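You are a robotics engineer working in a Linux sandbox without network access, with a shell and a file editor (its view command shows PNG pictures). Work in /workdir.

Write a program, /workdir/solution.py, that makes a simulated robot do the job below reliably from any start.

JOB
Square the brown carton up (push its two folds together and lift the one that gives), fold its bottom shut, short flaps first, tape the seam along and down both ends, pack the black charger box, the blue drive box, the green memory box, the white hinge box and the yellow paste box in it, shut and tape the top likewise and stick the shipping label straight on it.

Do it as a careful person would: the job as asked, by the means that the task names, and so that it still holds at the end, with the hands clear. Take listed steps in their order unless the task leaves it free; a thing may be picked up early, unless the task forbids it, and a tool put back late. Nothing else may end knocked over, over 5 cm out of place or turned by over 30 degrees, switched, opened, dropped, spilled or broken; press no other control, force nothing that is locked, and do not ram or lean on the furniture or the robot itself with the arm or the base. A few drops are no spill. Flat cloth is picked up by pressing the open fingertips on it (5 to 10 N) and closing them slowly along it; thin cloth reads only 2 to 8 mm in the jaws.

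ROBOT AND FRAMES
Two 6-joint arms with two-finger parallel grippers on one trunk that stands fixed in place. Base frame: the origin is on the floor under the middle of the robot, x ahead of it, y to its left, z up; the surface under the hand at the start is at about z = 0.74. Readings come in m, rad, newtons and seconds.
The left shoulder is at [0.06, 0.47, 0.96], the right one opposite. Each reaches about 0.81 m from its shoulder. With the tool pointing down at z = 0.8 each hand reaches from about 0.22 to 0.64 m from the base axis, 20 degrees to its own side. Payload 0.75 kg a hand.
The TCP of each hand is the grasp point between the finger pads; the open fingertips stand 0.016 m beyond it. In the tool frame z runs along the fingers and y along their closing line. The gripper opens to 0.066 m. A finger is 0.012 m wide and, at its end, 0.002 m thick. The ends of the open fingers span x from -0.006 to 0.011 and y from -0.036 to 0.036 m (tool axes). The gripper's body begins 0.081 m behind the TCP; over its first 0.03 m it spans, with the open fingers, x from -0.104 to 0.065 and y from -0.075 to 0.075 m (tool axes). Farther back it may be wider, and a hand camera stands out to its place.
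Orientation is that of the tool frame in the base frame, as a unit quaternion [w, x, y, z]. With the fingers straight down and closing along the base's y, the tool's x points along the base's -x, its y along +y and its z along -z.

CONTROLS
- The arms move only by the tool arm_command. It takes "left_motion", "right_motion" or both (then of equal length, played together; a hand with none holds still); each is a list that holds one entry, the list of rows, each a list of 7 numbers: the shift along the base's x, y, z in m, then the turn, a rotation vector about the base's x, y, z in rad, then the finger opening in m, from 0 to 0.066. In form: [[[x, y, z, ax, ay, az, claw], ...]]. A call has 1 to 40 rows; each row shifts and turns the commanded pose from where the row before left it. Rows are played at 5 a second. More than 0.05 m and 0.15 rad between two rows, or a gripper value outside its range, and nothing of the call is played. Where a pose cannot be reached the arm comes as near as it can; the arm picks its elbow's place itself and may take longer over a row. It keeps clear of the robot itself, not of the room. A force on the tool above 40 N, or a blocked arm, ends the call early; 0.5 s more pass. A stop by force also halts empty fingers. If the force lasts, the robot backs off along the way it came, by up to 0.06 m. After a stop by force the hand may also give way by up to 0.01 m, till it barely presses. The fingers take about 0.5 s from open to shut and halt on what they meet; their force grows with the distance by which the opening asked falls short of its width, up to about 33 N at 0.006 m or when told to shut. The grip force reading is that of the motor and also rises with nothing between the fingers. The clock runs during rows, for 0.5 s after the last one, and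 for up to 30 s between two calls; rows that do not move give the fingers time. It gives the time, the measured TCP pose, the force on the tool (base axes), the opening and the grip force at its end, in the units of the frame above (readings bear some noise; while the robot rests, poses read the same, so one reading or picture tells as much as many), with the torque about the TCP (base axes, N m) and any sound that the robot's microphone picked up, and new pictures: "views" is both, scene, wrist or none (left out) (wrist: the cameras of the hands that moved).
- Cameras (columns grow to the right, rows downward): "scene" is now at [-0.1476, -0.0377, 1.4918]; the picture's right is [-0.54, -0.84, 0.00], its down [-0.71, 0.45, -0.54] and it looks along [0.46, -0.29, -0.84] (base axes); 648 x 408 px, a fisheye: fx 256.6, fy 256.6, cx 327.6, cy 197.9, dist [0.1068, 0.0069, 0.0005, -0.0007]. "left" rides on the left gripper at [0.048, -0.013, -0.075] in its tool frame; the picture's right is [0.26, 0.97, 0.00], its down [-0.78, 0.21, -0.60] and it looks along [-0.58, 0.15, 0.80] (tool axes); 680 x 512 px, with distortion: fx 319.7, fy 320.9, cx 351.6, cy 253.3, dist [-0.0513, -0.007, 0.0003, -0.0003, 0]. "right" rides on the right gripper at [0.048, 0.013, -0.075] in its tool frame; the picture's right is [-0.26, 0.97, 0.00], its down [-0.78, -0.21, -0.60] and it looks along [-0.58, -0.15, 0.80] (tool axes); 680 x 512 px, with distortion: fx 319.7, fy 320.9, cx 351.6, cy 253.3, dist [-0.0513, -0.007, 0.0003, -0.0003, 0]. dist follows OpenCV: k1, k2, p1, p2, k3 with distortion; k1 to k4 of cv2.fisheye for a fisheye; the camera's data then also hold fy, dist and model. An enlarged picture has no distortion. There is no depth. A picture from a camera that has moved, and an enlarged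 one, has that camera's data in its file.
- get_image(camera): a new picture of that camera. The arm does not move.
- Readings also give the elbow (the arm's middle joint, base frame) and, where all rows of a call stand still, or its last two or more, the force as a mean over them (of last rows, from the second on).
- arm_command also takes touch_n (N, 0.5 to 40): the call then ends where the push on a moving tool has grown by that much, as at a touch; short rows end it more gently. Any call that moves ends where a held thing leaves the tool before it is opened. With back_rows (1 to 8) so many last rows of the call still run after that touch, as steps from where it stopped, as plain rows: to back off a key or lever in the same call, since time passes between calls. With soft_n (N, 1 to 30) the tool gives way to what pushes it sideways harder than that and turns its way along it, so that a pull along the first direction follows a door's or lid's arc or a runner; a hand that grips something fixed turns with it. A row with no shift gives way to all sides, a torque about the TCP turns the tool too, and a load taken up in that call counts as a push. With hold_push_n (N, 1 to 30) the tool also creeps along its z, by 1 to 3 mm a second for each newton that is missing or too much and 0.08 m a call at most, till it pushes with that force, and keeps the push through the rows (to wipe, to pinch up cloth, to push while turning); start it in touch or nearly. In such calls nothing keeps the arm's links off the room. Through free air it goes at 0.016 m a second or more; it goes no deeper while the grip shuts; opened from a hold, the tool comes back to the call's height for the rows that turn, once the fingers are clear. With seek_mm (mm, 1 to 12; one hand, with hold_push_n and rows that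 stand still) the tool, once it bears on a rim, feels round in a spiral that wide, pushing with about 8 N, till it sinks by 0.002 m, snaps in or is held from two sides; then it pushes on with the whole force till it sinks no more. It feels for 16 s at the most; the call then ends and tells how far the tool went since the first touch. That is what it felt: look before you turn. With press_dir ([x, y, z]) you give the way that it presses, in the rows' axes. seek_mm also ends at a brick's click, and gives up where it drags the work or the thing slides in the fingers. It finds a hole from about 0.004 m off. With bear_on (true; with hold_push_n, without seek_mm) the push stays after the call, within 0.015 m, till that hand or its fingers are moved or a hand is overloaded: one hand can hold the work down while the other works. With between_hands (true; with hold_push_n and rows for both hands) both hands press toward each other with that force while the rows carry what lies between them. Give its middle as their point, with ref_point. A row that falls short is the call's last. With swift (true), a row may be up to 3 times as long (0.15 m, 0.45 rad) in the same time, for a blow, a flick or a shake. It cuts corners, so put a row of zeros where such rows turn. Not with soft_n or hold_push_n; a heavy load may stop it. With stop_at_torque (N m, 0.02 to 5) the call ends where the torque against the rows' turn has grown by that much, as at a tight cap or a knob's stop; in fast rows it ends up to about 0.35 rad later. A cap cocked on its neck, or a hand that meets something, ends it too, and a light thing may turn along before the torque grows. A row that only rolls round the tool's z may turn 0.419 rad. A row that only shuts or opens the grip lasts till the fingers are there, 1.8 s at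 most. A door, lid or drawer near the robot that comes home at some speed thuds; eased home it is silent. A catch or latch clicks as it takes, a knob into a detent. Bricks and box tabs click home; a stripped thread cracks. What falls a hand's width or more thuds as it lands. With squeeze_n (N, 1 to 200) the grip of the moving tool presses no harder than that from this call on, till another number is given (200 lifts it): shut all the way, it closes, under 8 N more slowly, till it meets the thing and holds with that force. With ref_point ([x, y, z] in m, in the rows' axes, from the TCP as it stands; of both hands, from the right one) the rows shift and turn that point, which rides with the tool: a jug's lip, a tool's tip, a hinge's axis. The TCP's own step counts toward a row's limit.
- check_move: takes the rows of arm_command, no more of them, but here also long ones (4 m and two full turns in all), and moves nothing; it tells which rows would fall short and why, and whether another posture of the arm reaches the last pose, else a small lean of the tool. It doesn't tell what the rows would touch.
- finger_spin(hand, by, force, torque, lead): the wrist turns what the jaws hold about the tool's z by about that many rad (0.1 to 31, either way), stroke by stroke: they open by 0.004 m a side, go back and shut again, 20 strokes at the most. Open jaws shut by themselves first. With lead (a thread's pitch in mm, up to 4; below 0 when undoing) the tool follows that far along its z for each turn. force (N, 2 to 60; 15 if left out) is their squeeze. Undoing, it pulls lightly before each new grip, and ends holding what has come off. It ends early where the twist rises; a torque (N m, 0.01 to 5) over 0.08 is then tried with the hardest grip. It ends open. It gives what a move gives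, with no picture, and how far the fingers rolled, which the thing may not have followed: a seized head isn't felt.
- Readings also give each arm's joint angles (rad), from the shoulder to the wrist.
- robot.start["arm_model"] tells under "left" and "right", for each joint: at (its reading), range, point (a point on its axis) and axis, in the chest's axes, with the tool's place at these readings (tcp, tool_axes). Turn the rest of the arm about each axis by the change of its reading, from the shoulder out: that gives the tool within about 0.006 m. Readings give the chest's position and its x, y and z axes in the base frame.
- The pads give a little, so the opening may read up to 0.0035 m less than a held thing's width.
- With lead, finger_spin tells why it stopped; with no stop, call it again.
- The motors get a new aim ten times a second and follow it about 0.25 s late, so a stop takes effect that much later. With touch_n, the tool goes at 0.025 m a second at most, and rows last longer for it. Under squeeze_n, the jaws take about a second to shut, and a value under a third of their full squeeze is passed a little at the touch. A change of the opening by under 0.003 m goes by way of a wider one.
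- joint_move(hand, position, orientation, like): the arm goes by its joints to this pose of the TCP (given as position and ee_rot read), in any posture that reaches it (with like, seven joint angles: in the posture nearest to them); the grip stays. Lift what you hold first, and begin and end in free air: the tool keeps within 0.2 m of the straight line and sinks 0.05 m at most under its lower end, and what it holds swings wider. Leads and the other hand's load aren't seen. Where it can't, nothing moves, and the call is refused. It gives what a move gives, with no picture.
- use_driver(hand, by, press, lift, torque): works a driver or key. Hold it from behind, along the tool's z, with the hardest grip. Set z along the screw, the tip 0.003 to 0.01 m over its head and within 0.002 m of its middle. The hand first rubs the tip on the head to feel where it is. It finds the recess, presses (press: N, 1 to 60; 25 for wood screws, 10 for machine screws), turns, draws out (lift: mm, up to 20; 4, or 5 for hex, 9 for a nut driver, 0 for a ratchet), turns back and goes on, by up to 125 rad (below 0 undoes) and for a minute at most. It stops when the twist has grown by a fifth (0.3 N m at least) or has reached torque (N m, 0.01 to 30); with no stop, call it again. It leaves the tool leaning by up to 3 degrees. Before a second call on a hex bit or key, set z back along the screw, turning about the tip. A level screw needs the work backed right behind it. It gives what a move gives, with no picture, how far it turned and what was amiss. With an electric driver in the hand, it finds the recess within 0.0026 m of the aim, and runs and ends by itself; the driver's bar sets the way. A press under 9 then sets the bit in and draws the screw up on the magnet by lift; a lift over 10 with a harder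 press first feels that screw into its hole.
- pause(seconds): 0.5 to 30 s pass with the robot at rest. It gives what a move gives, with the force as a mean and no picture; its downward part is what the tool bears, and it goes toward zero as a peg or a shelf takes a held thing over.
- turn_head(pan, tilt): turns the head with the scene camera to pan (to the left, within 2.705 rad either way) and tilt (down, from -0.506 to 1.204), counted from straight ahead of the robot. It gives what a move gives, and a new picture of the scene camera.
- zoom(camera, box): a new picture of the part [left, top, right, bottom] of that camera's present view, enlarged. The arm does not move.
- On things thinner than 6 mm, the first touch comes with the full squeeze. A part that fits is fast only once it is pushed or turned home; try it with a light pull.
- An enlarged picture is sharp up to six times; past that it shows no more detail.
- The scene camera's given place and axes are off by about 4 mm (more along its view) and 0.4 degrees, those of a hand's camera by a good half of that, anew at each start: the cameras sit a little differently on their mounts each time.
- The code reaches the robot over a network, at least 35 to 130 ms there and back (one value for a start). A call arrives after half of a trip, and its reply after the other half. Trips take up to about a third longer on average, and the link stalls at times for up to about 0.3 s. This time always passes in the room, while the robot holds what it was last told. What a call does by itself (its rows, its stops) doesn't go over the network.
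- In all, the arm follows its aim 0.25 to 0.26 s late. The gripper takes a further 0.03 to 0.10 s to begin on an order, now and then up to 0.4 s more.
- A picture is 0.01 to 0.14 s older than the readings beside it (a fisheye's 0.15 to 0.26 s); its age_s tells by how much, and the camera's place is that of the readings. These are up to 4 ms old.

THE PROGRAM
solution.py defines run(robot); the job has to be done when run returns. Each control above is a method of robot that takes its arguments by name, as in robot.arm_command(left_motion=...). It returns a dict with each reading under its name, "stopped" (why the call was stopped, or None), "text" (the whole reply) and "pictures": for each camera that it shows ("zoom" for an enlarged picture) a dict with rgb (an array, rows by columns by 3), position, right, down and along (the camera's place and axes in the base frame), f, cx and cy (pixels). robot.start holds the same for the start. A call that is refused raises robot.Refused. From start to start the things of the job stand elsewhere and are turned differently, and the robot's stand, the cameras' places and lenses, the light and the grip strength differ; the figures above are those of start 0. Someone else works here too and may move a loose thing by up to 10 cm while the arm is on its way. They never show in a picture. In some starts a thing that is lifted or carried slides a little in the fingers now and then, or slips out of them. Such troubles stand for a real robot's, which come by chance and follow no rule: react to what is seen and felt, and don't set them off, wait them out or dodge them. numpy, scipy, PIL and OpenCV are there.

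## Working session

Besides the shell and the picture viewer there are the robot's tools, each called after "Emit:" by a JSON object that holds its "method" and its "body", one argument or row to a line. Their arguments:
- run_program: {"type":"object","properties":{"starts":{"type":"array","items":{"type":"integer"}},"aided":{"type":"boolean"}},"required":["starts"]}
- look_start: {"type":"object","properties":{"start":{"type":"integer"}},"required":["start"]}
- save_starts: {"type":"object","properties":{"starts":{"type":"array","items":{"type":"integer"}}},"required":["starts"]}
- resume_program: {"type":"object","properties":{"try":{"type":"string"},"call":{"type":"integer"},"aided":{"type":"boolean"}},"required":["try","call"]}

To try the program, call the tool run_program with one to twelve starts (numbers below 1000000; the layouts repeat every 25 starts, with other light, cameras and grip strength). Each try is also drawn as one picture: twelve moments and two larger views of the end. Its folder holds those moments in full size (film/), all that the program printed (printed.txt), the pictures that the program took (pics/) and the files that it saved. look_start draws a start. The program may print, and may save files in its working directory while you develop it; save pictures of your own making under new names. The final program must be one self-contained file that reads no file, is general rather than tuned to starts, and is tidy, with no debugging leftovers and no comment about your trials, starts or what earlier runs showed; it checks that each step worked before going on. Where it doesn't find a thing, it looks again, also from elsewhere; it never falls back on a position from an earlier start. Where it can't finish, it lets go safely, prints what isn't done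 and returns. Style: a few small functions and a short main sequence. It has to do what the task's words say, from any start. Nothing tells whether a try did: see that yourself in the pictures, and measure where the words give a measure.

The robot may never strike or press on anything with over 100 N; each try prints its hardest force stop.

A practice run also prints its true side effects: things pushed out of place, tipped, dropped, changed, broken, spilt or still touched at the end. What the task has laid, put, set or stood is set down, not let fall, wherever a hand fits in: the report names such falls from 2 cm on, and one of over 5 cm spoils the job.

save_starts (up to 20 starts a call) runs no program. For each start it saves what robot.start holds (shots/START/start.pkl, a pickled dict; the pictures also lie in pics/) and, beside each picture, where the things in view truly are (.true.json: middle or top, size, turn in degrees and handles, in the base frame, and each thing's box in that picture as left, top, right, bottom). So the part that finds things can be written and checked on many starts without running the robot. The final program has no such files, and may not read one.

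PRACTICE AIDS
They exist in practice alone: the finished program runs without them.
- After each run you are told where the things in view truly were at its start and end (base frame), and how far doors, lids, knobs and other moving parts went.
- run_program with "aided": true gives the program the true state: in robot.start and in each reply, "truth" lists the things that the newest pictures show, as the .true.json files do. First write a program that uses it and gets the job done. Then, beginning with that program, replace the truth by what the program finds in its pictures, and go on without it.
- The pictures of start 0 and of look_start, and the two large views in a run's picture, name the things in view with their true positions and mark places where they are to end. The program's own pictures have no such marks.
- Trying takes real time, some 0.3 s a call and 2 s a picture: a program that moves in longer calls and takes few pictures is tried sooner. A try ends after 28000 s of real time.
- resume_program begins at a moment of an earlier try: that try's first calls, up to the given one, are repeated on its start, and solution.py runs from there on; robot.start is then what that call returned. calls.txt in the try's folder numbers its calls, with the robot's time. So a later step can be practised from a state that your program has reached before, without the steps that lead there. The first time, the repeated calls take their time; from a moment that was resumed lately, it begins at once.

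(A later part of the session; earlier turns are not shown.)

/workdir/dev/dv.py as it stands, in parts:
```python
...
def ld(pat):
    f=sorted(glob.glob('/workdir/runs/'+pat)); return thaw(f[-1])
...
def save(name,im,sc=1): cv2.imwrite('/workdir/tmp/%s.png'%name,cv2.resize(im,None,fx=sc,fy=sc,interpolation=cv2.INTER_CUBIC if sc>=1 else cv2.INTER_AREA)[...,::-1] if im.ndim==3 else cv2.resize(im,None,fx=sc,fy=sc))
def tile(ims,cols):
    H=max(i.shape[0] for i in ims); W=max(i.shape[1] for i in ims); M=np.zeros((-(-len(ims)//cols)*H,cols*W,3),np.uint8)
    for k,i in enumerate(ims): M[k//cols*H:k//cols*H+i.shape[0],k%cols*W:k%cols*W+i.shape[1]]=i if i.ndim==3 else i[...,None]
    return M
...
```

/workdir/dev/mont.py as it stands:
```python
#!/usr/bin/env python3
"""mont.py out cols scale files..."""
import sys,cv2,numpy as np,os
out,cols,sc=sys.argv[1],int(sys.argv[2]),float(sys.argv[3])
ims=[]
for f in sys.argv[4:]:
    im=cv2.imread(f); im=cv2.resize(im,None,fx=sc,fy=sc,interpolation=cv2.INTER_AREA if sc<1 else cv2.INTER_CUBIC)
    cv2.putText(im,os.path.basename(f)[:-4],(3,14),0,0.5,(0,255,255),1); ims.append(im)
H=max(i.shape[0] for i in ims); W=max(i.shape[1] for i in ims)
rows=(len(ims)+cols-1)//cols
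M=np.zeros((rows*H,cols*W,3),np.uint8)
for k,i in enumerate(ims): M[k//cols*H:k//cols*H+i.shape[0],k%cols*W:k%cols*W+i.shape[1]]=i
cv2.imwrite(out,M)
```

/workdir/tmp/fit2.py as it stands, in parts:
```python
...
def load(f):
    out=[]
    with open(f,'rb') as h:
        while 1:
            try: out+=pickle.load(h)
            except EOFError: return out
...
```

```bash
cd /workdir; for r in 031 032 033 037 038 039 043; do echo "=== $r"; sed -n '/^def run(/,$p' runs/${r}_start19/solution.py; done
```

```text
=== 031
def run(robot):
    rig=restore(robot,'030_start19',35); L,R=rig.arms
    for t in json.load(open('/workdir/shots/19/pics/000_scene.true.json'))['things']: rig.truth.setdefault(t['name'],t)
    trueworld(rig); F=trueflat(rig)
    al=aim([0,-np.sin(36*DEG),-np.cos(36*DEG)],Y); ar=aim([0,np.sin(22*DEG),-np.cos(22*DEG)],Y)
    x=0.0
    lp=lambda y,z:F@pad([x,y,z],al,1,0.004)
    rp=lambda y,z:F@pad([x,y,z],ar,-1,0.03)
    rig.approach(L,[lp(0.14,0.1),lp(0.132,0),lp(0.12,0)],0.004)
    rig.approach(R,[rp(-0.31,0.1),rp(-0.31,0),rp(-0.12,0.18),rp(0.0,0.12)],0.03)
    rig.move({L:[lp(0.132,0.012)],R:[rp(-0.308,0.012)]},rest=0)
    rig.move({L:[lp(0.132,-0.009)],R:[rp(-0.308,-0.009)]},speed=0.03,rest=3)
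    zl=-0.009+L.pose[2,3]-L.goal[2,3]; zr=-0.009+R.pose[2,3]-R.goal[2,3]; note('table',zl,zr)
    rig.move({L:[lp(0.132,zl+0.0012)],R:[rp(-0.308,zr+0.009)]},speed=0.03,rest=3)
    W=F[:3,:3]
    def stage(th,rad,tan,share=1):
        a=th*DEG; r=np.array([0,-np.cos(a),np.sin(a)]); t=np.array([0,np.sin(a),np.cos(a)])
        c=np.array([0,-0.12,0.0027+zr])+0.18*r+np.interp(th,[2,30,90,135],[0,0,1,1])*(-0.0035*t-np.interp(th,[90,135],[0.008,0.014])*r)
        f=-rad*r+tan*t
        return Aim(lp(0.12,zl+0.0012),None,W@(-f[1]*share*Y)),Aim(rp(c[1],c[2]),None,W@f)
    def go(rows,**k):
        s=[stage(*r) for r in rows]; return rig.move({L:[a for a,b in s],R:[b for a,b in s]},**k)
    rig.move({L:[lp(0.12,zl+0.0012)],R:[rp(-0.30,zr+0.009)]},speed=0.03,rest=1)
    go([(2,16,0)],rest=2)
    go([(th,np.interp(th,[15,40],[16,12]),4*min(th/52,1)) for th in range(5,41,5)],speed=0.06,rest=2)
    box=block([0.46,-0.06,0.82],[0.15,0.26,0.1])
    snap(rig,'a',box)
    go([(th,12,4*min(th/52,1),np.interp(th,[50,80],[1,0.3])) for th in range(45,81,5)],speed=0.08,rest=2)
    snap(rig,'b',box); checkpoint(rig,'80')
    rig.move({L:[Aim(lp(0.125,zl+0.004),None,0*X),lp(0.2,0.1),lp(0.27,0.22)]})
    snap(rig,'c',box)
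    rig.move({R:[stage(th,np.interp(th,[90,135],[12,6]),4)[1] for th in range(85,136,5)]},speed=0.1,rest=2)
    snap(rig,'d',box); checkpoint(rig,'135')
    def back():
        rig.move({R:[stage(th,4,4*(th-85)/52)[1] for th in range(130,84,-5)]+[Aim(shifted(stage(80,0,0)[1].pose,[0,-0.03,0.02]),None,0*X)]},speed=0.12,rest=2)
        snap(rig,'e',box)
    back()
import json
=== 032
def run(robot):
    rig=restore(robot,'031_start19',50); L,R=rig.arms
    ar=aim([0,np.sin(22*DEG),-np.cos(22*DEG)],Y); zr=-0.003
    box=block([0.46,-0.06,0.82],[0.15,0.26,0.1])
    def stage(th,rad,tan,out=0):
        F=trueflat(rig)
        a=th*DEG; r=np.array([0,-np.cos(a),np.sin(a)]); t=np.array([0,np.sin(a),np.cos(a)])
        c=np.array([0,-0.12,0.0027+zr])+0.18*r+np.interp(th,[2,30,90,135],[0,0,1,1])*(-0.0035*t-np.interp(th,[90,135],[0.002,0.007])*r)+out*np.array([0,-0.7,0.7])
        return Aim(F@pad(c,ar,-1,0.03),None,F[:3,:3]@(-rad*r+tan*t))
    def back():
        rig.move({R:[stage(th,4,3*(th-85)/52) for th in range(130,84,-5)]+[stage(80,0,0,0.025)]},speed=0.12,rest=2)
        snap(rig,'e',box); note([t['now'] for k,t in rig.fresh.items() if 'right wall' in k])
    def fold(f):
        a=int(rig.fresh['brown carton right wall']['now'])
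        rig.move({R:[stage(a,0,0),stage(a,8,0)]+[stage(th,8,3*min(1,(th-a)/50)) for th in np.linspace(a,135,10)]+[stage(135,f,f)]},speed=0.1,rest=2)
        snap(rig,'d',box)
    rig.call('pause',seconds=8); back()
    rig.call('pause',seconds=15); snap(rig,'e',box)
    fold(4); back()
    fold(12); back()
    fold(4); rig.call('pause',seconds=20); back()
    rig.call('pause',seconds=15); snap(rig,'e',box); checkpoint(rig,'sq')
=== 033
def run(robot):
    rig=restore(robot,'032_start19',70); L,R=rig.arms
    B,a=truebox(rig)
    rig.world['carton']=Solid(B,[0.1235,0.0935,0.141])
    spot=[0,0.025,0]
    hold=lambda arm,box,clear: clasp(arm,box,-Z,25*DEG,spot,clear)
    up=shifted(B,[0,0,0.115]); 
    seq=[up]+[turned(up,Y*k*DEG,up[:3,3]) for k in range(15,91,15)]
    end=pose([0.43,-0.1,TABLE+0.1415],seq[-1][:3,:3]); seq+=[shifted(end,0.04*Z),end]
    for arm in rig.arms:
        rig.approach(arm,[shifted(hold(arm,B,0.04),0.04*Z),hold(arm,B,0)]+[hold(arm,b,0) for b in seq],OPEN)
    rig.move({arm:[hold(arm,B,0.02)] for arm in rig.arms})
    box=block([0.46,-0.06,0.86],[0.15,0.26,0.14])
    push=lambda arm,b,f:-arm.side*f*b[:3,0]
    rig.move({arm:[Aim(hold(arm,B,0),None,push(arm,B,2)),Aim(push=push(arm,B,7))] for arm in rig.arms},speed=0.04,rest=2)
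    snap(rig,'a',box)
    rig.move({arm:[Aim(hold(arm,b,0),None,push(arm,b,7)) for b in seq[:4]] for arm in rig.arms},speed=0.12)
    snap(rig,'b',box)
    rig.move({arm:[Aim(hold(arm,b,0),None,push(arm,b,7)) for b in seq[4:-1]] for arm in rig.arms},speed=0.12)
    snap(rig,'c',box); truebox(rig)
    rig.move({arm:[hold(arm,end,0)] for arm in rig.arms},speed=0.05)
    snap(rig,'d',box); truebox(rig)
    rig.move({arm:[Aim(push=0*X),hold(arm,end,0.03)] for arm in rig.arms},speed=0.08)
    snap(rig,'e',box); truebox(rig)
    checkpoint(rig,'stood')
=== 037
def run(robot):
    rig=restore(robot,'035_start19',94); L,R=rig.arms
    U=upbox(rig); W=U[:3,:3]
    rig.world['carton']=Solid(U@pose([0,0,-0.05]),[0.0935,0.1235,0.141])
    def flap(arm,phi,r,f,off=0):
        tilt=min(50,max(14,155-phi))
        s=arm.side; a=phi*DEG; along=np.array([0,-s*np.sin(a),np.cos(a)]); out=np.array([0,s*np.cos(a),np.sin(a)])
        ax=aim([0,-s*np.sin(tilt*DEG),-np.cos(tilt*DEG)],-s*X)
        reach=0.006*abs(ax[:,0]@out)
        return Aim(U@tip(np.array([0,s*0.12,-0.0035])+r*along+(0.0035+reach+off)*out,ax),None,W@(-f*out))
    rig.move({arm:[shifted(arm.goal,[0,arm.side*0.09,0.09])] for arm in rig.arms})
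    box=block([0.44,-0.1,0.88],[0.12,0.2,0.14])
    snap(rig,'a',box)
    for arm in rig.arms:
        rig.approach(arm,[flap(arm,0,0.085,0,0.035).pose]+[flap(arm,p,0.065,0).pose for p in (45,90,145)],0.04)
    rig.move({arm:[flap(arm,p,0.07,f) for p,f in ((10,0),(40,0),(60,0),(75,1),(90,2),(105,3),(120,3),(135,4))] for arm in rig.arms},speed=0.1,rest=2)
    snap(rig,'b',box)
    rig.move({arm:[flap(arm,p,0.065,4) for p in (145,)] for arm in rig.arms},speed=0.06,rest=2)
    snap(rig,'c',box); checkpoint(rig,'short150')
    rig.call('pause',seconds=8)
    rig.move({arm:[flap(arm,p,0.065,0) for p in (125,100,75,40,10)] for arm in rig.arms},speed=0.1,rest=2)
    snap(rig,'d',box); checkpoint(rig,'short')
=== 038
def run(robot):
    rig=restore(robot,'037_start19',106); L,R=rig.arms
    U=upbox(rig); W=U[:3,:3]
    rig.world['carton']=Solid(U@pose([0,0,-0.05]),[0.0935,0.1235,0.141])
    def flap(arm,phi,r,f,off=0):
        s=arm.side; n=-s*X   # outward side of this hand's flap
        a=phi*DEG; along=-n*np.sin(a)+Z*np.cos(a); out=n*np.cos(a)+Z*np.sin(a)
        ax=aim(unit([0,-s,-np.interp(phi,[0,90],[0.45 if s<0 else 0.85,1])])-n*np.interp(phi,[0,90],[0.3,0.1]),s*X)
        return Aim(U@tip(0.09*n+s*np.interp(phi,[45,90],[0.005,0.025])*Y+r*along+(0.0035+0.002+off)*out,ax),None,W@(-f*out))
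    rig.move({arm:[shifted(arm.goal,[0,arm.side*0.04,0.06])] for arm in rig.arms})
    box=block([0.44,-0.1,0.88],[0.12,0.2,0.14])
    for arm in rig.arms:
        rig.approach(arm,[flap(arm,0,0.085,0,0.018).pose]+[flap(arm,p,0.07,0).pose for p in (0,30,60,90)],0.0)
    rig.move({arm:[flap(arm,0,0.072,0,0.008)] for arm in rig.arms})
    rig.move({arm:[flap(arm,p,0.07,f) for p,f in ((0,0),(15,1.5),(30,3),(45,4))] for arm in rig.arms},speed=0.05,rest=2)
    snap(rig,'b',box)
    rig.move({arm:[flap(arm,p,0.068,f) for p,f in ((60,5),(75,6),(92,7))] for arm in rig.arms},speed=0.05,rest=2)
    snap(rig,'c',box); checkpoint(rig,'long90')
    rig.call('pause',seconds=10)
    rig.move({arm:[flap(arm,p,0.07,f,o) for p,f,o in ((75,3,0),(60,1,0),(45,0,0),(30,0,0.01))] for arm in rig.arms},speed=0.08,rest=2)
    snap(rig,'d',box); checkpoint(rig,'long')
=== 039
def run(robot):
    rig=restore(robot,'038_start19',117); L,R=rig.arms
    U=upbox(rig); W=U[:3,:3]
    rig.world['carton']=Solid(U@pose([0,0,-0.065]),[0.0935,0.1235,0.126])
    rig.move({arm:[shifted(arm.goal,[0,arm.side*0.04,0.03])] for arm in rig.arms})
    G=rig.G; T=tip(place(G,[-0.062,-0.020,0.002]),aim(-Z,-G[:3,1]))
    rig.approach(R,[shifted(T,0.1*Z),T,shifted(T,0.2*Z)],0.045)
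    rig.move({R:[T]},speed=0.1,rest=2); rig.grip(R,0)
    R.load=(4.5,np.array([0.05,0,0.06]))
    rig.move({R:[shifted(T,0.22*Z)]},speed=0.1,rest=3)
    ROLLER=pose(place(G,[0.139,-0.052,0.029]),G[:3,:3])
    hold=inverse(turned(ROLLER,G[:3,1]*46*DEG,T[:3,3]))@T
    snap(rig,'lift',block(R.pose[:3,3]+[0.06,0,-0.04],[0.14,0.1,0.1]))
    hold=inverse(truegun(rig,R.pose@inverse(hold)))@R.pose
    R.carried=place(inverse(hold),np.vstack(gunlines())[::3])
    d=U[:3,1]; h=np.cross(d,Z)
    at=lambda y,z,a: gunpose(place(U,[0,y,z]),h,a)@hold
    rig.approach(R,[at(-0.18,0,0),at(-0.14,-0.05,10),at(-0.14,0.02,0),at(-0.04,0.016,5)])
    ax=aim([0,-1,-1.0],X); lp=lambda z,f:Aim(U@tip([0,0.06,z],ax),OPEN,-f*Z)
    rig.approach(L,[lp(0.08,0).pose,lp(0,0).pose],OPEN)
    rig.move({L:[lp(0.05,0),lp(0.03,6),lp(0.007,12)]},speed=0.05,rest=2)
    snap(rig,'up',block(place(U,[0,-0.08,0.05]),[0.1,0.18,0.14]))
    hold=inverse(truegun(rig,R.pose@inverse(hold)))@R.pose; note(hold); rig.hold=hold; upbox(rig)
    checkpoint(rig,'ready')
=== 043
def run(robot):
    rig=restore(robot,'039_start19',127); L,R=rig.arms
    U=upbox(rig); W=U[:3,:3]
    hold=inverse(truegun(rig,R.pose@inverse(rig.hold)))@R.pose; rig.hold=hold
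    d=U[:3,1]; h=np.cross(d,Z)
    at=lambda y,z,a,fy=0,fz=0: Aim(gunpose(place(U,[0,y,z]),h,a)@hold,None,fy*d-fz*Z)
    V=block(place(U,[0,-0.13,-0.01]),[0.04,0.06,0.05])
    def see(n):
        snap(rig,n,V); g=inverse(upbox(rig))@truegun(rig,R.pose@inverse(hold)); note('ROLLER',g[:3,3]*1000,np.arctan2(g[1,0],-g[2,0])/DEG,'F',R.force@W,'T',rig.tq)
    def go(*a,**k):
        rig.move({R:list(a)},speed=0.03,rest=2,**k); rig.tq=np.array(rig.reply.get('right_wrist_torque',[0,0,0]))@W
    rig.move({L:[Aim(shifted(L.goal,-0.004*Z),None,-15*Z-2*d)]})
    rig.move({R:[at(-0.18,-0.03,25),at(-0.16,-0.06,40),at(-0.145,-0.06,40)]},speed=0.06,rest=0)
    for z,f in ((-0.06,2),(-0.05,4),(-0.04,6),(-0.03,8),(-0.02,10)):
        go(at(-0.134,z,40,f),at(-0.134,z+0.01,40,f)); see('b')
    checkpoint(rig,'wall')
```

View /workdir/start0/pics/000_scene.png

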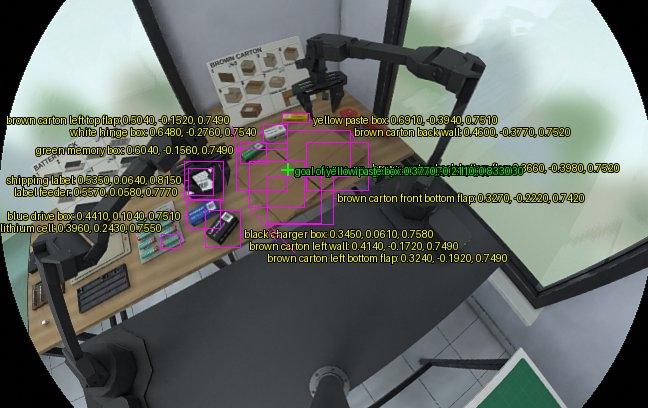

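View /workdir/tmp/layouts.png

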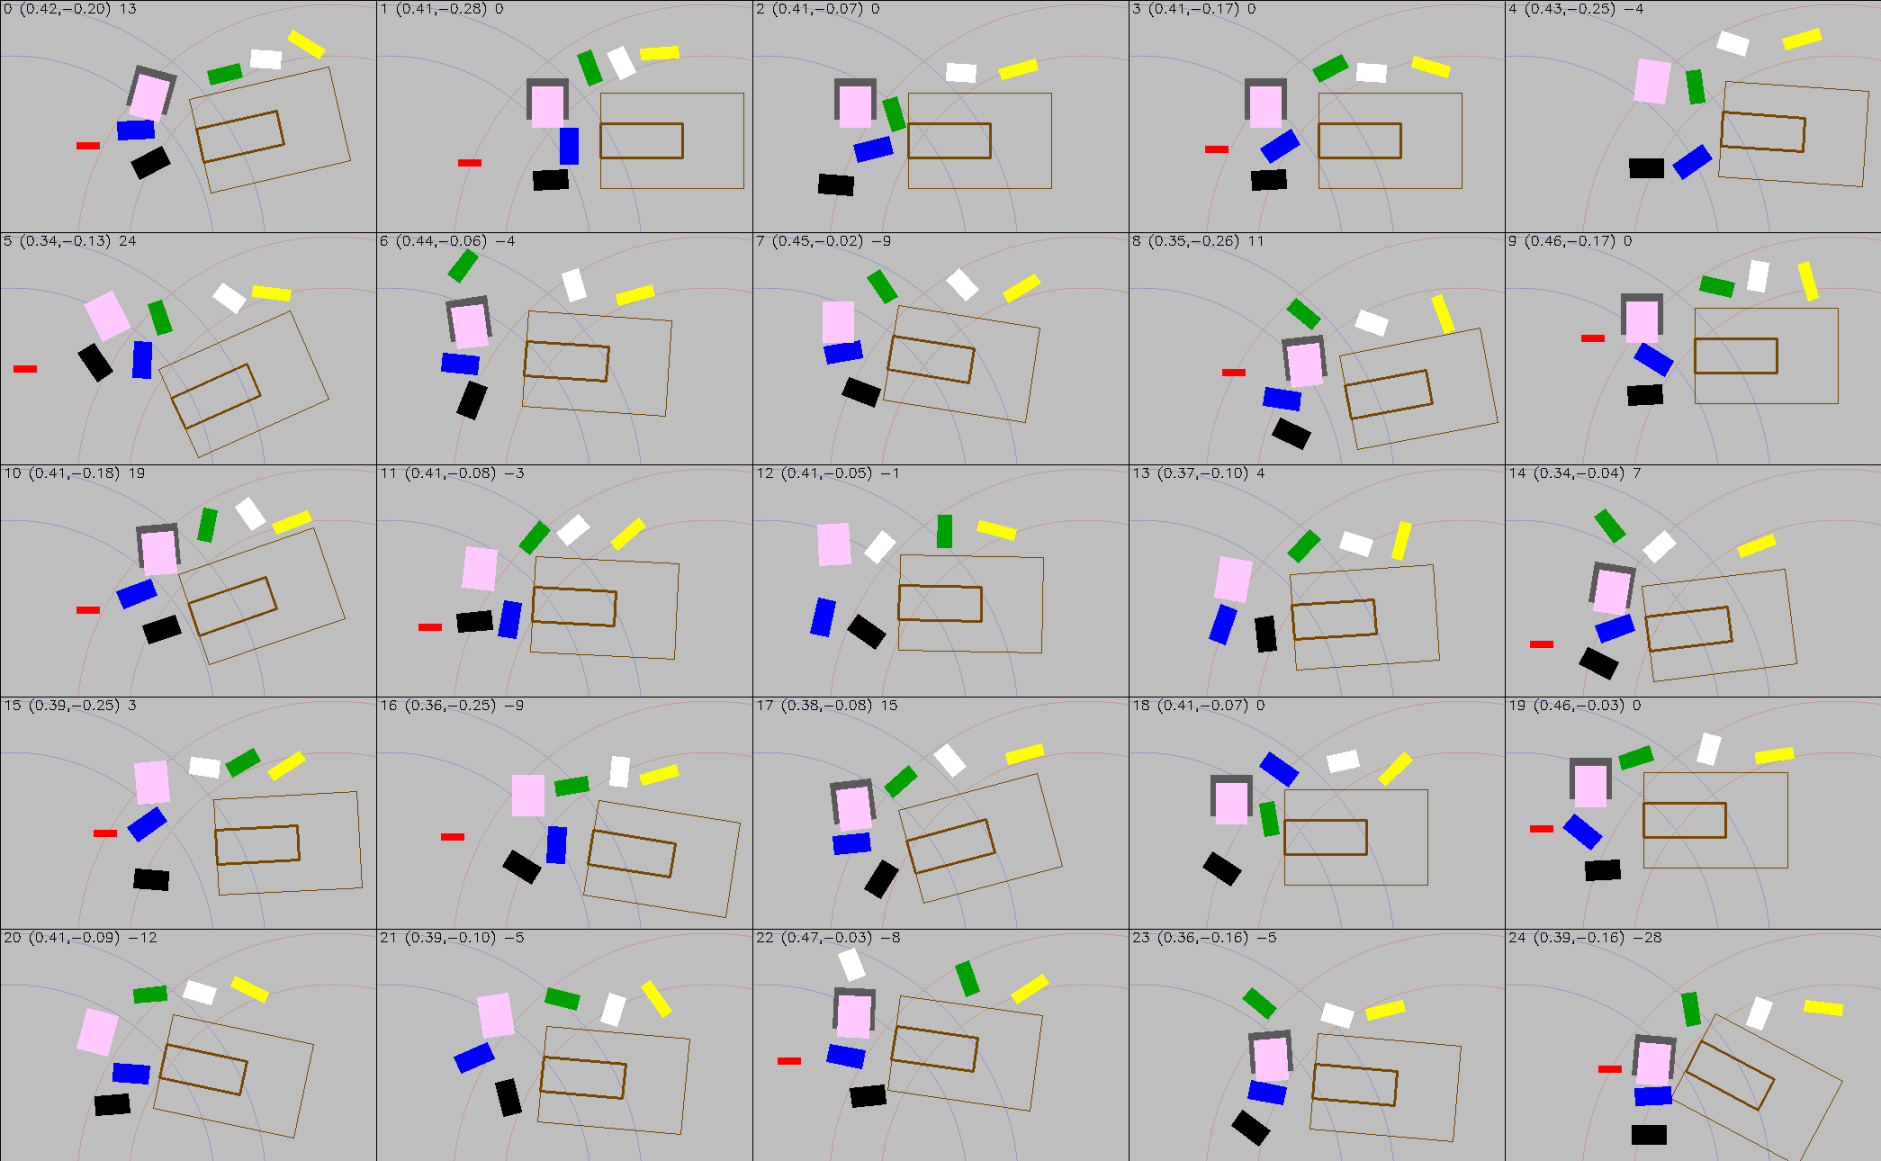

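```bash
cd /workdir; python3 - <<'E'
import json
d=json.load(open('shots/19/pics/000_scene.true.json'))
print({k:v for k,v in d.items() if k!='things'})
for t in d['things']:
    print({k:v for k,v in t.items() if k!='box'})
E
ls runs/043_start19; cat runs/043_start19/printed.txt | tail -5
```

```text
{'time_s': 0.0}
{'name': 'brown carton', 'centre': [0.46, -0.025, 0.742], 'size': [0.24, 0.101, 0.004], 'yaw': -90.0, 'tilt': 0, 'foot_top_z': [0.74, 0.743]}
{'name': 'black charger box', 'centre': [0.313, 0.214, 0.758], 'size': [0.1, 0.055, 0.036], 'yaw': -87.0, 'tilt': 0, 'foot_top_z': [0.74, 0.776]}
{'name': 'brown carton inside', 'top': [0.415, -0.025, 0.833], 'size': [0.228, 0.168], 'yaw': -90.0}
{'name': 'blue drive box', 'centre': [0.425, 0.274, 0.751], 'size': [0.105, 0.052, 0.022], 'yaw': 50.0, 'tilt': 0, 'foot_top_z': [0.74, 0.762]}
{'name': 'green memory box', 'centre': [0.642, 0.118, 0.749], 'size': [0.095, 0.042, 0.019], 'yaw': -72.0, 'tilt': 0, 'foot_top_z': [0.74, 0.759]}
{'name': 'white hinge box', 'centre': [0.668, -0.095, 0.754], 'size': [0.085, 0.05, 0.028], 'yaw': 164.0, 'tilt': 0, 'foot_top_z': [0.74, 0.768]}
{'name': 'yellow paste box', 'centre': [0.648, -0.287, 0.751], 'size': [0.11, 0.032, 0.022], 'yaw': -82.0, 'tilt': 0, 'foot_top_z': [0.74, 0.762]}
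{'name': 'shipping label', 'centre': [0.558, 0.25, 0.815], 'size': [0.091, 0.12, 0.0], 'yaw': -90.0, 'tilt': 0, 'foot_top_z': [0.815, 0.816]}
{'name': 'brown carton back bottom flap', 'centre': [0.364, -0.205, 0.752], 'handles': [[0.326, -0.244, 0.752]], 'moves': 'turns', 'axis': [0.0, -1.0, 0.0], 'pivot': [0.409, -0.205, 0.752], 'now': 0.0, 'shut_open': [90.0, 0.0]}
{'name': 'label feeder', 'centre': [0.581, 0.25, 0.777], 'size': [0.12, 0.118, 0.075], 'yaw': -90.0, 'tilt': 0, 'foot_top_z': [0.74, 0.815]}
{'name': 'brown carton back wall', 'centre': [0.46, -0.205, 0.752], 'moves': 'turns', 'axis': [-1.0, 0.0, 0.0], 'pivot': [0.46, -0.325, 0.75], 'now': 178.0, 'shut_open': [90.0, 0.0]}
{'name': 'brown carton front bottom flap', 'centre': [0.364, -0.025, 0.742], 'handles': [[0.326, 0.014, 0.742]], 'moves': 'turns', 'axis': [0.0, 1.0, 0.0], 'pivot': [0.409, -0.025, 0.742], 'now': 0.0, 'shut_open': [90.0, 0.0]}
{'name': 'brown carton left bottom flap', 'centre': [0.368, 0.005, 0.749], 'handles': [[0.33, -0.024, 0.75]], 'moves': 'turns', 'axis': [0.0, -1.0, 0.03], 'pivot': [0.413, 0.005, 0.749], 'now': 0.0, 'shut_open': [90.0, 0.0]}
{'name': 'lithium cell', 'centre': [0.396, 0.393, 0.755], 'size': [0.065, 0.018, 0.018], 'yaw': 90.0, 'tilt': 9, 'foot_top_z': [0.745, 0.766]}
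{'name': 'lithium cell', 'centre': [0.434, 0.393, 0.755], 'size': [0.065, 0.018, 0.018], 'yaw': -90.0, 'tilt': 9, 'foot_top_z': [0.745, 0.766]}
{'name': 'brown carton left wall', 'centre': [0.46, 0.005, 0.749], 'moves': 'turns', 'axis': [-1.0, 0.0, 0.0], 'pivot': [0.46, -0.085, 0.75], 'now': 2.0, 'shut_open': [90.0, 0.0]}
131_b.pkl
133_b.pkl
135_b.pkl
137_b.pkl
139_b.pkl
calls.txt
ck_139.pkl
film
film.png
log.txt
pics
printed.txt
raw.pkl
s131_b.png
s133_b.png
s135_b.png
s137_b.png
s139_b.png
solution.py
ck wall 139
```

```bash
cd /workdir; for r in 041 042; do echo "=== $r"; sed -n '/^def run(/,$p' runs/${r}_start19/solution.py; grep -E "ROLLER|heard" runs/${r}_start19/log.txt | cut -c1-170; done; grep -E "ROLLER|heard" runs/043_start19/log.txt | cut -c1-170; grep -l goal shots/*/pics/*.json | head -3; python3 -c "
import json
for c in ['scene','left','right']:
  d=json.load(open('shots/0/pics/000_%s.true.json'%c))
  print([ (t['name']) for t in d['things'] if 'carton' not in t['name']])"
```

```text
=== 041
def run(robot):
    rig=restore(robot,'039_start19',127); L,R=rig.arms
    U=upbox(rig); W=U[:3,:3]
    hold=inverse(truegun(rig,R.pose@inverse(rig.hold)))@R.pose; rig.hold=hold
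    d=U[:3,1]; h=np.cross(d,Z)
    at=lambda y,z,a,fy=0,fz=0: Aim(gunpose(place(U,[0,y,z]),h,a)@hold,None,fy*d-fz*Z)
    V=block(place(U,[0,-0.1,0.0]),[0.04,0.06,0.05])
    def see(n):
        snap(rig,n,V); g=inverse(U)@truegun(rig,R.pose@inverse(hold)); note('ROLLER',g[:3,3]*1000,np.arctan2(g[1,0],-g[2,0])/DEG,'F',R.force@W,'T',rig.tq)
    def go(*a,**k):
        rig.move({R:list(a)},speed=0.03,rest=2,**k); rig.tq=np.array(rig.reply.get('right_wrist_torque',[0,0,0]))@W
    rig.move({L:[Aim(shifted(L.goal,-0.004*Z),None,-15*Z)]})
    rig.move({R:[at(-0.16,-0.045,20),at(-0.14,-0.045,20)]},speed=0.06,rest=0)
    go(at(-0.124,-0.045,20,3)); see('a')
    for z in (-0.03,-0.015,0,0.012,0.02):
        go(at(-0.124,z,20,3)); see('b')
    for y in (-0.11,-0.09,-0.07):
        go(at(y,0.014,25,3,4)); see('c')
    checkpoint(rig,'top')
[131] ROLLER [   3.663 -135.464  -56.381] 16.9166 F [-3.625 -6.899 -6.3  ] T [-0.7   -0.031  0.12 ]
[133] ROLLER [   1.054 -134.726  -43.282] 16.3379 F [ 0.003 -3.015 -7.5  ] T [-0.732 -0.114  0.12 ]
[135] ROLLER [   1.168 -135.72   -27.282] 16.3383 F [ 0.39 -1.87 -8.  ] T [-0.653 -0.106  0.07 ]
[137] ROLLER [   3.562 -134.697  -12.303] 16.3269 F [ 0.48  -2.766 -8.   ] T [-0.638 -0.155  0.08 ]
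[139] ROLLER [   3.58 -134.52   -1.17] 16.4056 F [ 0.004 -4.02  -7.7  ] T [-0.61  -0.132  0.09 ]
[141] ROLLER [   0.334 -122.137   15.633] 18.1787 F [-0.935 -0.697 -6.5  ] T [-0.026 -0.143  0.01 ]
[142] t336  R p[ 0.416 -0.334  1.112] e[-2  6  3] r1.4 F[2 0 3] w21.8   heard: rip
[143] ROLLER [ -0.635 -98.647  16.852] 26.2712 F [2.149 0.619 2.8  ] T [ 0.374 -0.023 -0.07 ]
[144] t338  R p[ 0.418 -0.314  1.112] e[-2  7  3] r1.2 F[-2 -3 -1] w21.8   heard: rip
[145] ROLLER [ -0.119 -78.439  16.978] 26.3355 F [-1.201 -3.036 -1.4  ] T [ 0.378 -0.062  0.08 ]
[146] t340  R p[ 0.419 -0.294  1.112] e[-3  7  3] r1.5 F[-3 -2 -1] w21.8   heard: rip
[147] ROLLER [  0.387 -58.229  17.109] 26.4016 F [-2.595 -2.172 -1.3  ] T [ 0.448 -0.055  0.05 ]
=== 042
def run(robot):
    rig=restore(robot,'041_start19',147); L,R=rig.arms
    U=upbox(rig); W=U[:3,:3]; hold=rig.hold
    d=U[:3,1]; h=np.cross(d,Z)
    at=lambda y,z,a,fy=0,fz=0: Aim(gunpose(place(U,[0,y,z]),h,a)@hold,None,fy*d-fz*Z)
    def see(n,V=None):
        snap(rig,n,block(place(U,[0,0.11,0.0]),[0.05,0.08,0.07])); g=inverse(upbox(rig))@truegun(rig,R.pose@inverse(hold)); note('ROLLER',g[:3,3]*1000,np.arctan2(g[1,0],-g[2,0])/DEG,'F',R.force@W,'T',rig.tq)
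    def go(*a,**k):
        rig.move({R:list(a)},speed=0.04,spin=0.3,rest=2,**k); rig.tq=np.array(rig.reply.get('right_wrist_torque',[0,0,0]))@W
    rig.move({L:[Aim(push=0*Z),shifted(L.goal,[0,0.03,0.06]),shifted(L.goal,[0,0.16,0.06])]})
    ax=W@aim([0,-1,-0.12],-X); lp=lambda c,f:Aim(tip(place(U,[0,0.1235+c,-0.08]),ax),OPEN,-f*d)
    rig.approach(L,[lp(0.04,0).pose,lp(0,0).pose],OPEN)
    rig.move({L:[lp(0.002,0)]},speed=0.06)
    go(at(0.06,0.014,20,2,4))
    U=shifted(U,-0.14*d); rig.move({L:[lp(0,2)],R:[at(0.06,0.016,20,0,2)]},speed=0.05)
    go(at(0.06,0.014,15,2,4)); see('a'); U=upbox(rig) if robot.start else U; W=U[:3,:3]; d=U[:3,1]; h=np.cross(d,Z)
    go(at(0.105,0.014,0,2,4)); see('b'); rig.U=U; checkpoint(rig,'end')
    go(at(0.125,0.014,-5,2,2),at(0.15,0.012,-10,2,0)); see('c')
    go(at(0.155,-0.015,-12,1,1)); see('c')
    go(at(0.15,-0.035,-12,0,2)); see('d')
    go(at(0.145,-0.05,-12,0,3)); see('d')
    go(at(0.16,0.0,-12,0,0),at(0.16,0.04,-5,0,0)); see('e')
    rig.move({L:[lp(0.06,0)]}); snap(rig,'w',arm=L)
    checkpoint(rig,'cut')
[151] t359  R p[ 0.433 -0.151  1.121] e[-3  5  3] r1.5 F[-3 -4 -2] w21.7 [ 0.9  0.   1.5 -0.5  1.   1.4]  heard: rip, rip, rip
[154] ROLLER [-0.058 72.264 16.929] 16.4521 F [-1.858 -2.499 -0.6  ] T [0.351 0.005 0.07 ]
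[155] t368  R p[ 0.43  -0.183  1.147] e[-3  5  3] r1.0 F[-2 -4 -2] w21.7   heard: rip, rip
[156] ROLLER [ -0.071 112.887  16.544] 1.1089 F [-1.905 -4.489 -2.2  ] T [0.264 0.084 0.01 ]
[158] ROLLER [ -4.158 161.401   9.927] -9.294 F [-2.848 -6.281 -6.8  ] T [ 0.189  0.017 -0.01 ]
[160] ROLLER [  0.846 161.444 -19.256] -12.0379 F [-0.798 -1.176 -4.3  ] T [ 0.221 -0.     0.06 ]
[161] t376  R p[ 0.44  -0.099  1.096] e[-1  1 -4] r0.6 F[ 4  6 -1] w21.7   heard: snap
[162] ROLLER [  3.303 155.679 -38.063] -11.5537 F [ 2.903  6.788 -1.1  ] T [ 0.096 -0.062  0.   ]
[164] ROLLER [  0.248 174.563 -53.946] -11.262 F [ 4.344  8.624 -0.5  ] T [ 0.201 -0.002  0.03 ]
[166] ROLLER [  3.246 188.826  38.945] -4.4392 F [4.472 9.439 0.1  ] T [ 0.077 -0.073 -0.01 ]
[131] ROLLER [   0.456 -136.464  -60.973] 38.0412 F [ 0.242 -3.393 -6.4  ] T [-0.521 -0.113  0.02 ]
[133] ROLLER [  -1.04  -137.492  -55.036] 36.6453 F [ 0.242 -3.393 -7.2  ] T [-0.674 -0.098  0.1  ]
[134] t332  R p[ 0.408 -0.397  1.025] e[-3  5 -3] r1.8 F[ 0 -5 -7] w21.9   heard: rip
[135] ROLLER [  -5.455 -136.513  -46.27 ] 36.0633 F [ 0.941 -5.332 -7.3  ] T [-0.729 -0.044  0.14 ]
[137] ROLLER [  -8.189 -135.785  -39.962] 35.2615 F [ 0.283 -4.796 -8.1  ] T [-0.856 -0.086  0.02 ]
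[138] t335  R p[ 0.406 -0.391  1.043] e[-5 11 -4] r2.8 F[ 1 -6 -8] w22.4   heard: rip
[139] ROLLER [ -10.778 -135.912  -33.795] 33.9105 F [ 1.419 -6.088 -8.1  ] T [-0.942 -0.125  0.03 ]
['black charger box', 'blue drive box', 'green memory box', 'white hinge box', 'yellow paste box', 'shipping label', 'label feeder', 'lithium cell']
['black charger box', 'blue drive box', 'green memory box', 'white hinge box', 'yellow paste box', 'shipping label', 'label feeder', 'lithium cell']
['black charger box', 'blue drive box', 'green memory box', 'white hinge box', 'yellow paste box', 'shipping label', 'label feeder', 'lithium cell']
```

```bash
cd /workdir; dev/mont.py tmp/a.png 3 0.8 $(ls runs/042_start19/s1*.png | tail -6); ls runs/042_start19/s1*.png
```

```text
runs/042_start19/s154_a.png
runs/042_start19/s156_b.png
runs/042_start19/s158_c.png
runs/042_start19/s160_c.png
runs/042_start19/s162_d.png
runs/042_start19/s164_d.png
runs/042_start19/s166_e.png
runs/042_start19/s168_w.png
```

View /workdir/tmp/a.png

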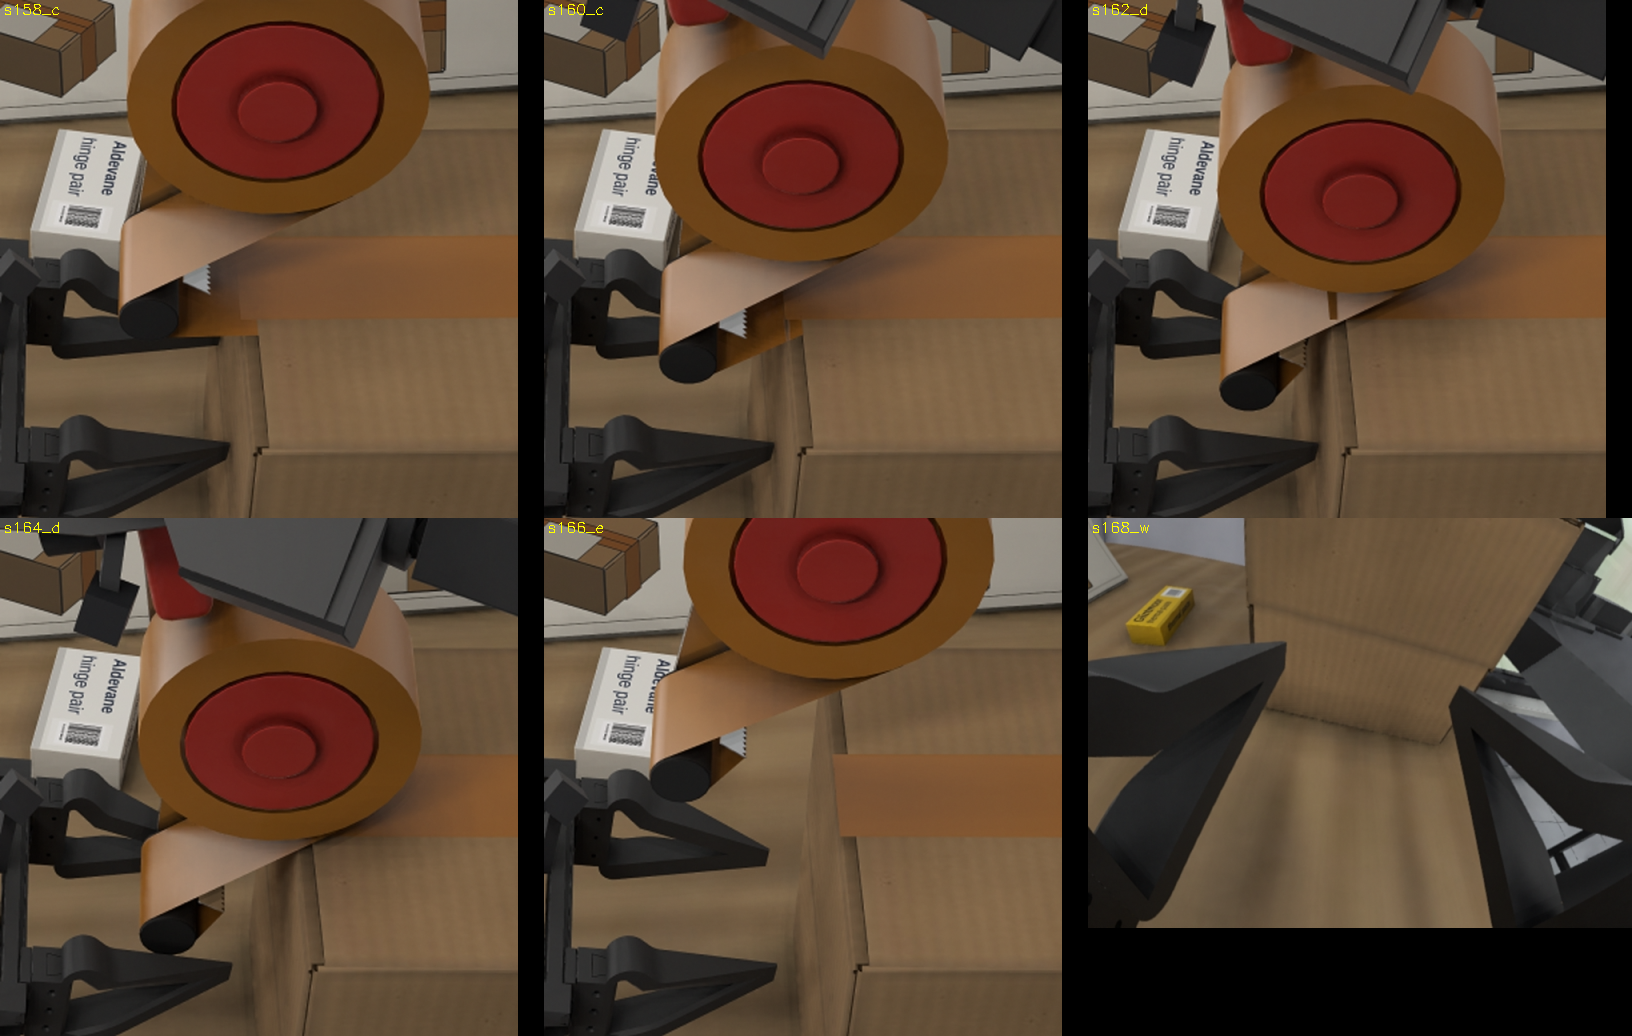

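```bash
cd /workdir; python3 - <<'E'
import sys; sys.path.insert(0,'dev')
from dv import *
ims=[]
for n in ('160_c','162_d','164_d','166_e'):
    v=ld('042_start19/%s.pkl'%n); print(v.rgb.shape, v.eye)
    ims.append(cv2.resize(v.rgb[250:520,200:470],None,fx=2,fy=2,interpolation=cv2.INTER_CUBIC))
save('a',tile(ims,2))
E
```

```text
(648, 648, 3) [-0.129 -0.005  1.508]
(648, 648, 3) [-0.129 -0.005  1.508]
(648, 648, 3) [-0.129 -0.005  1.508]
(648, 648, 3) [-0.129 -0.005  1.508]
```

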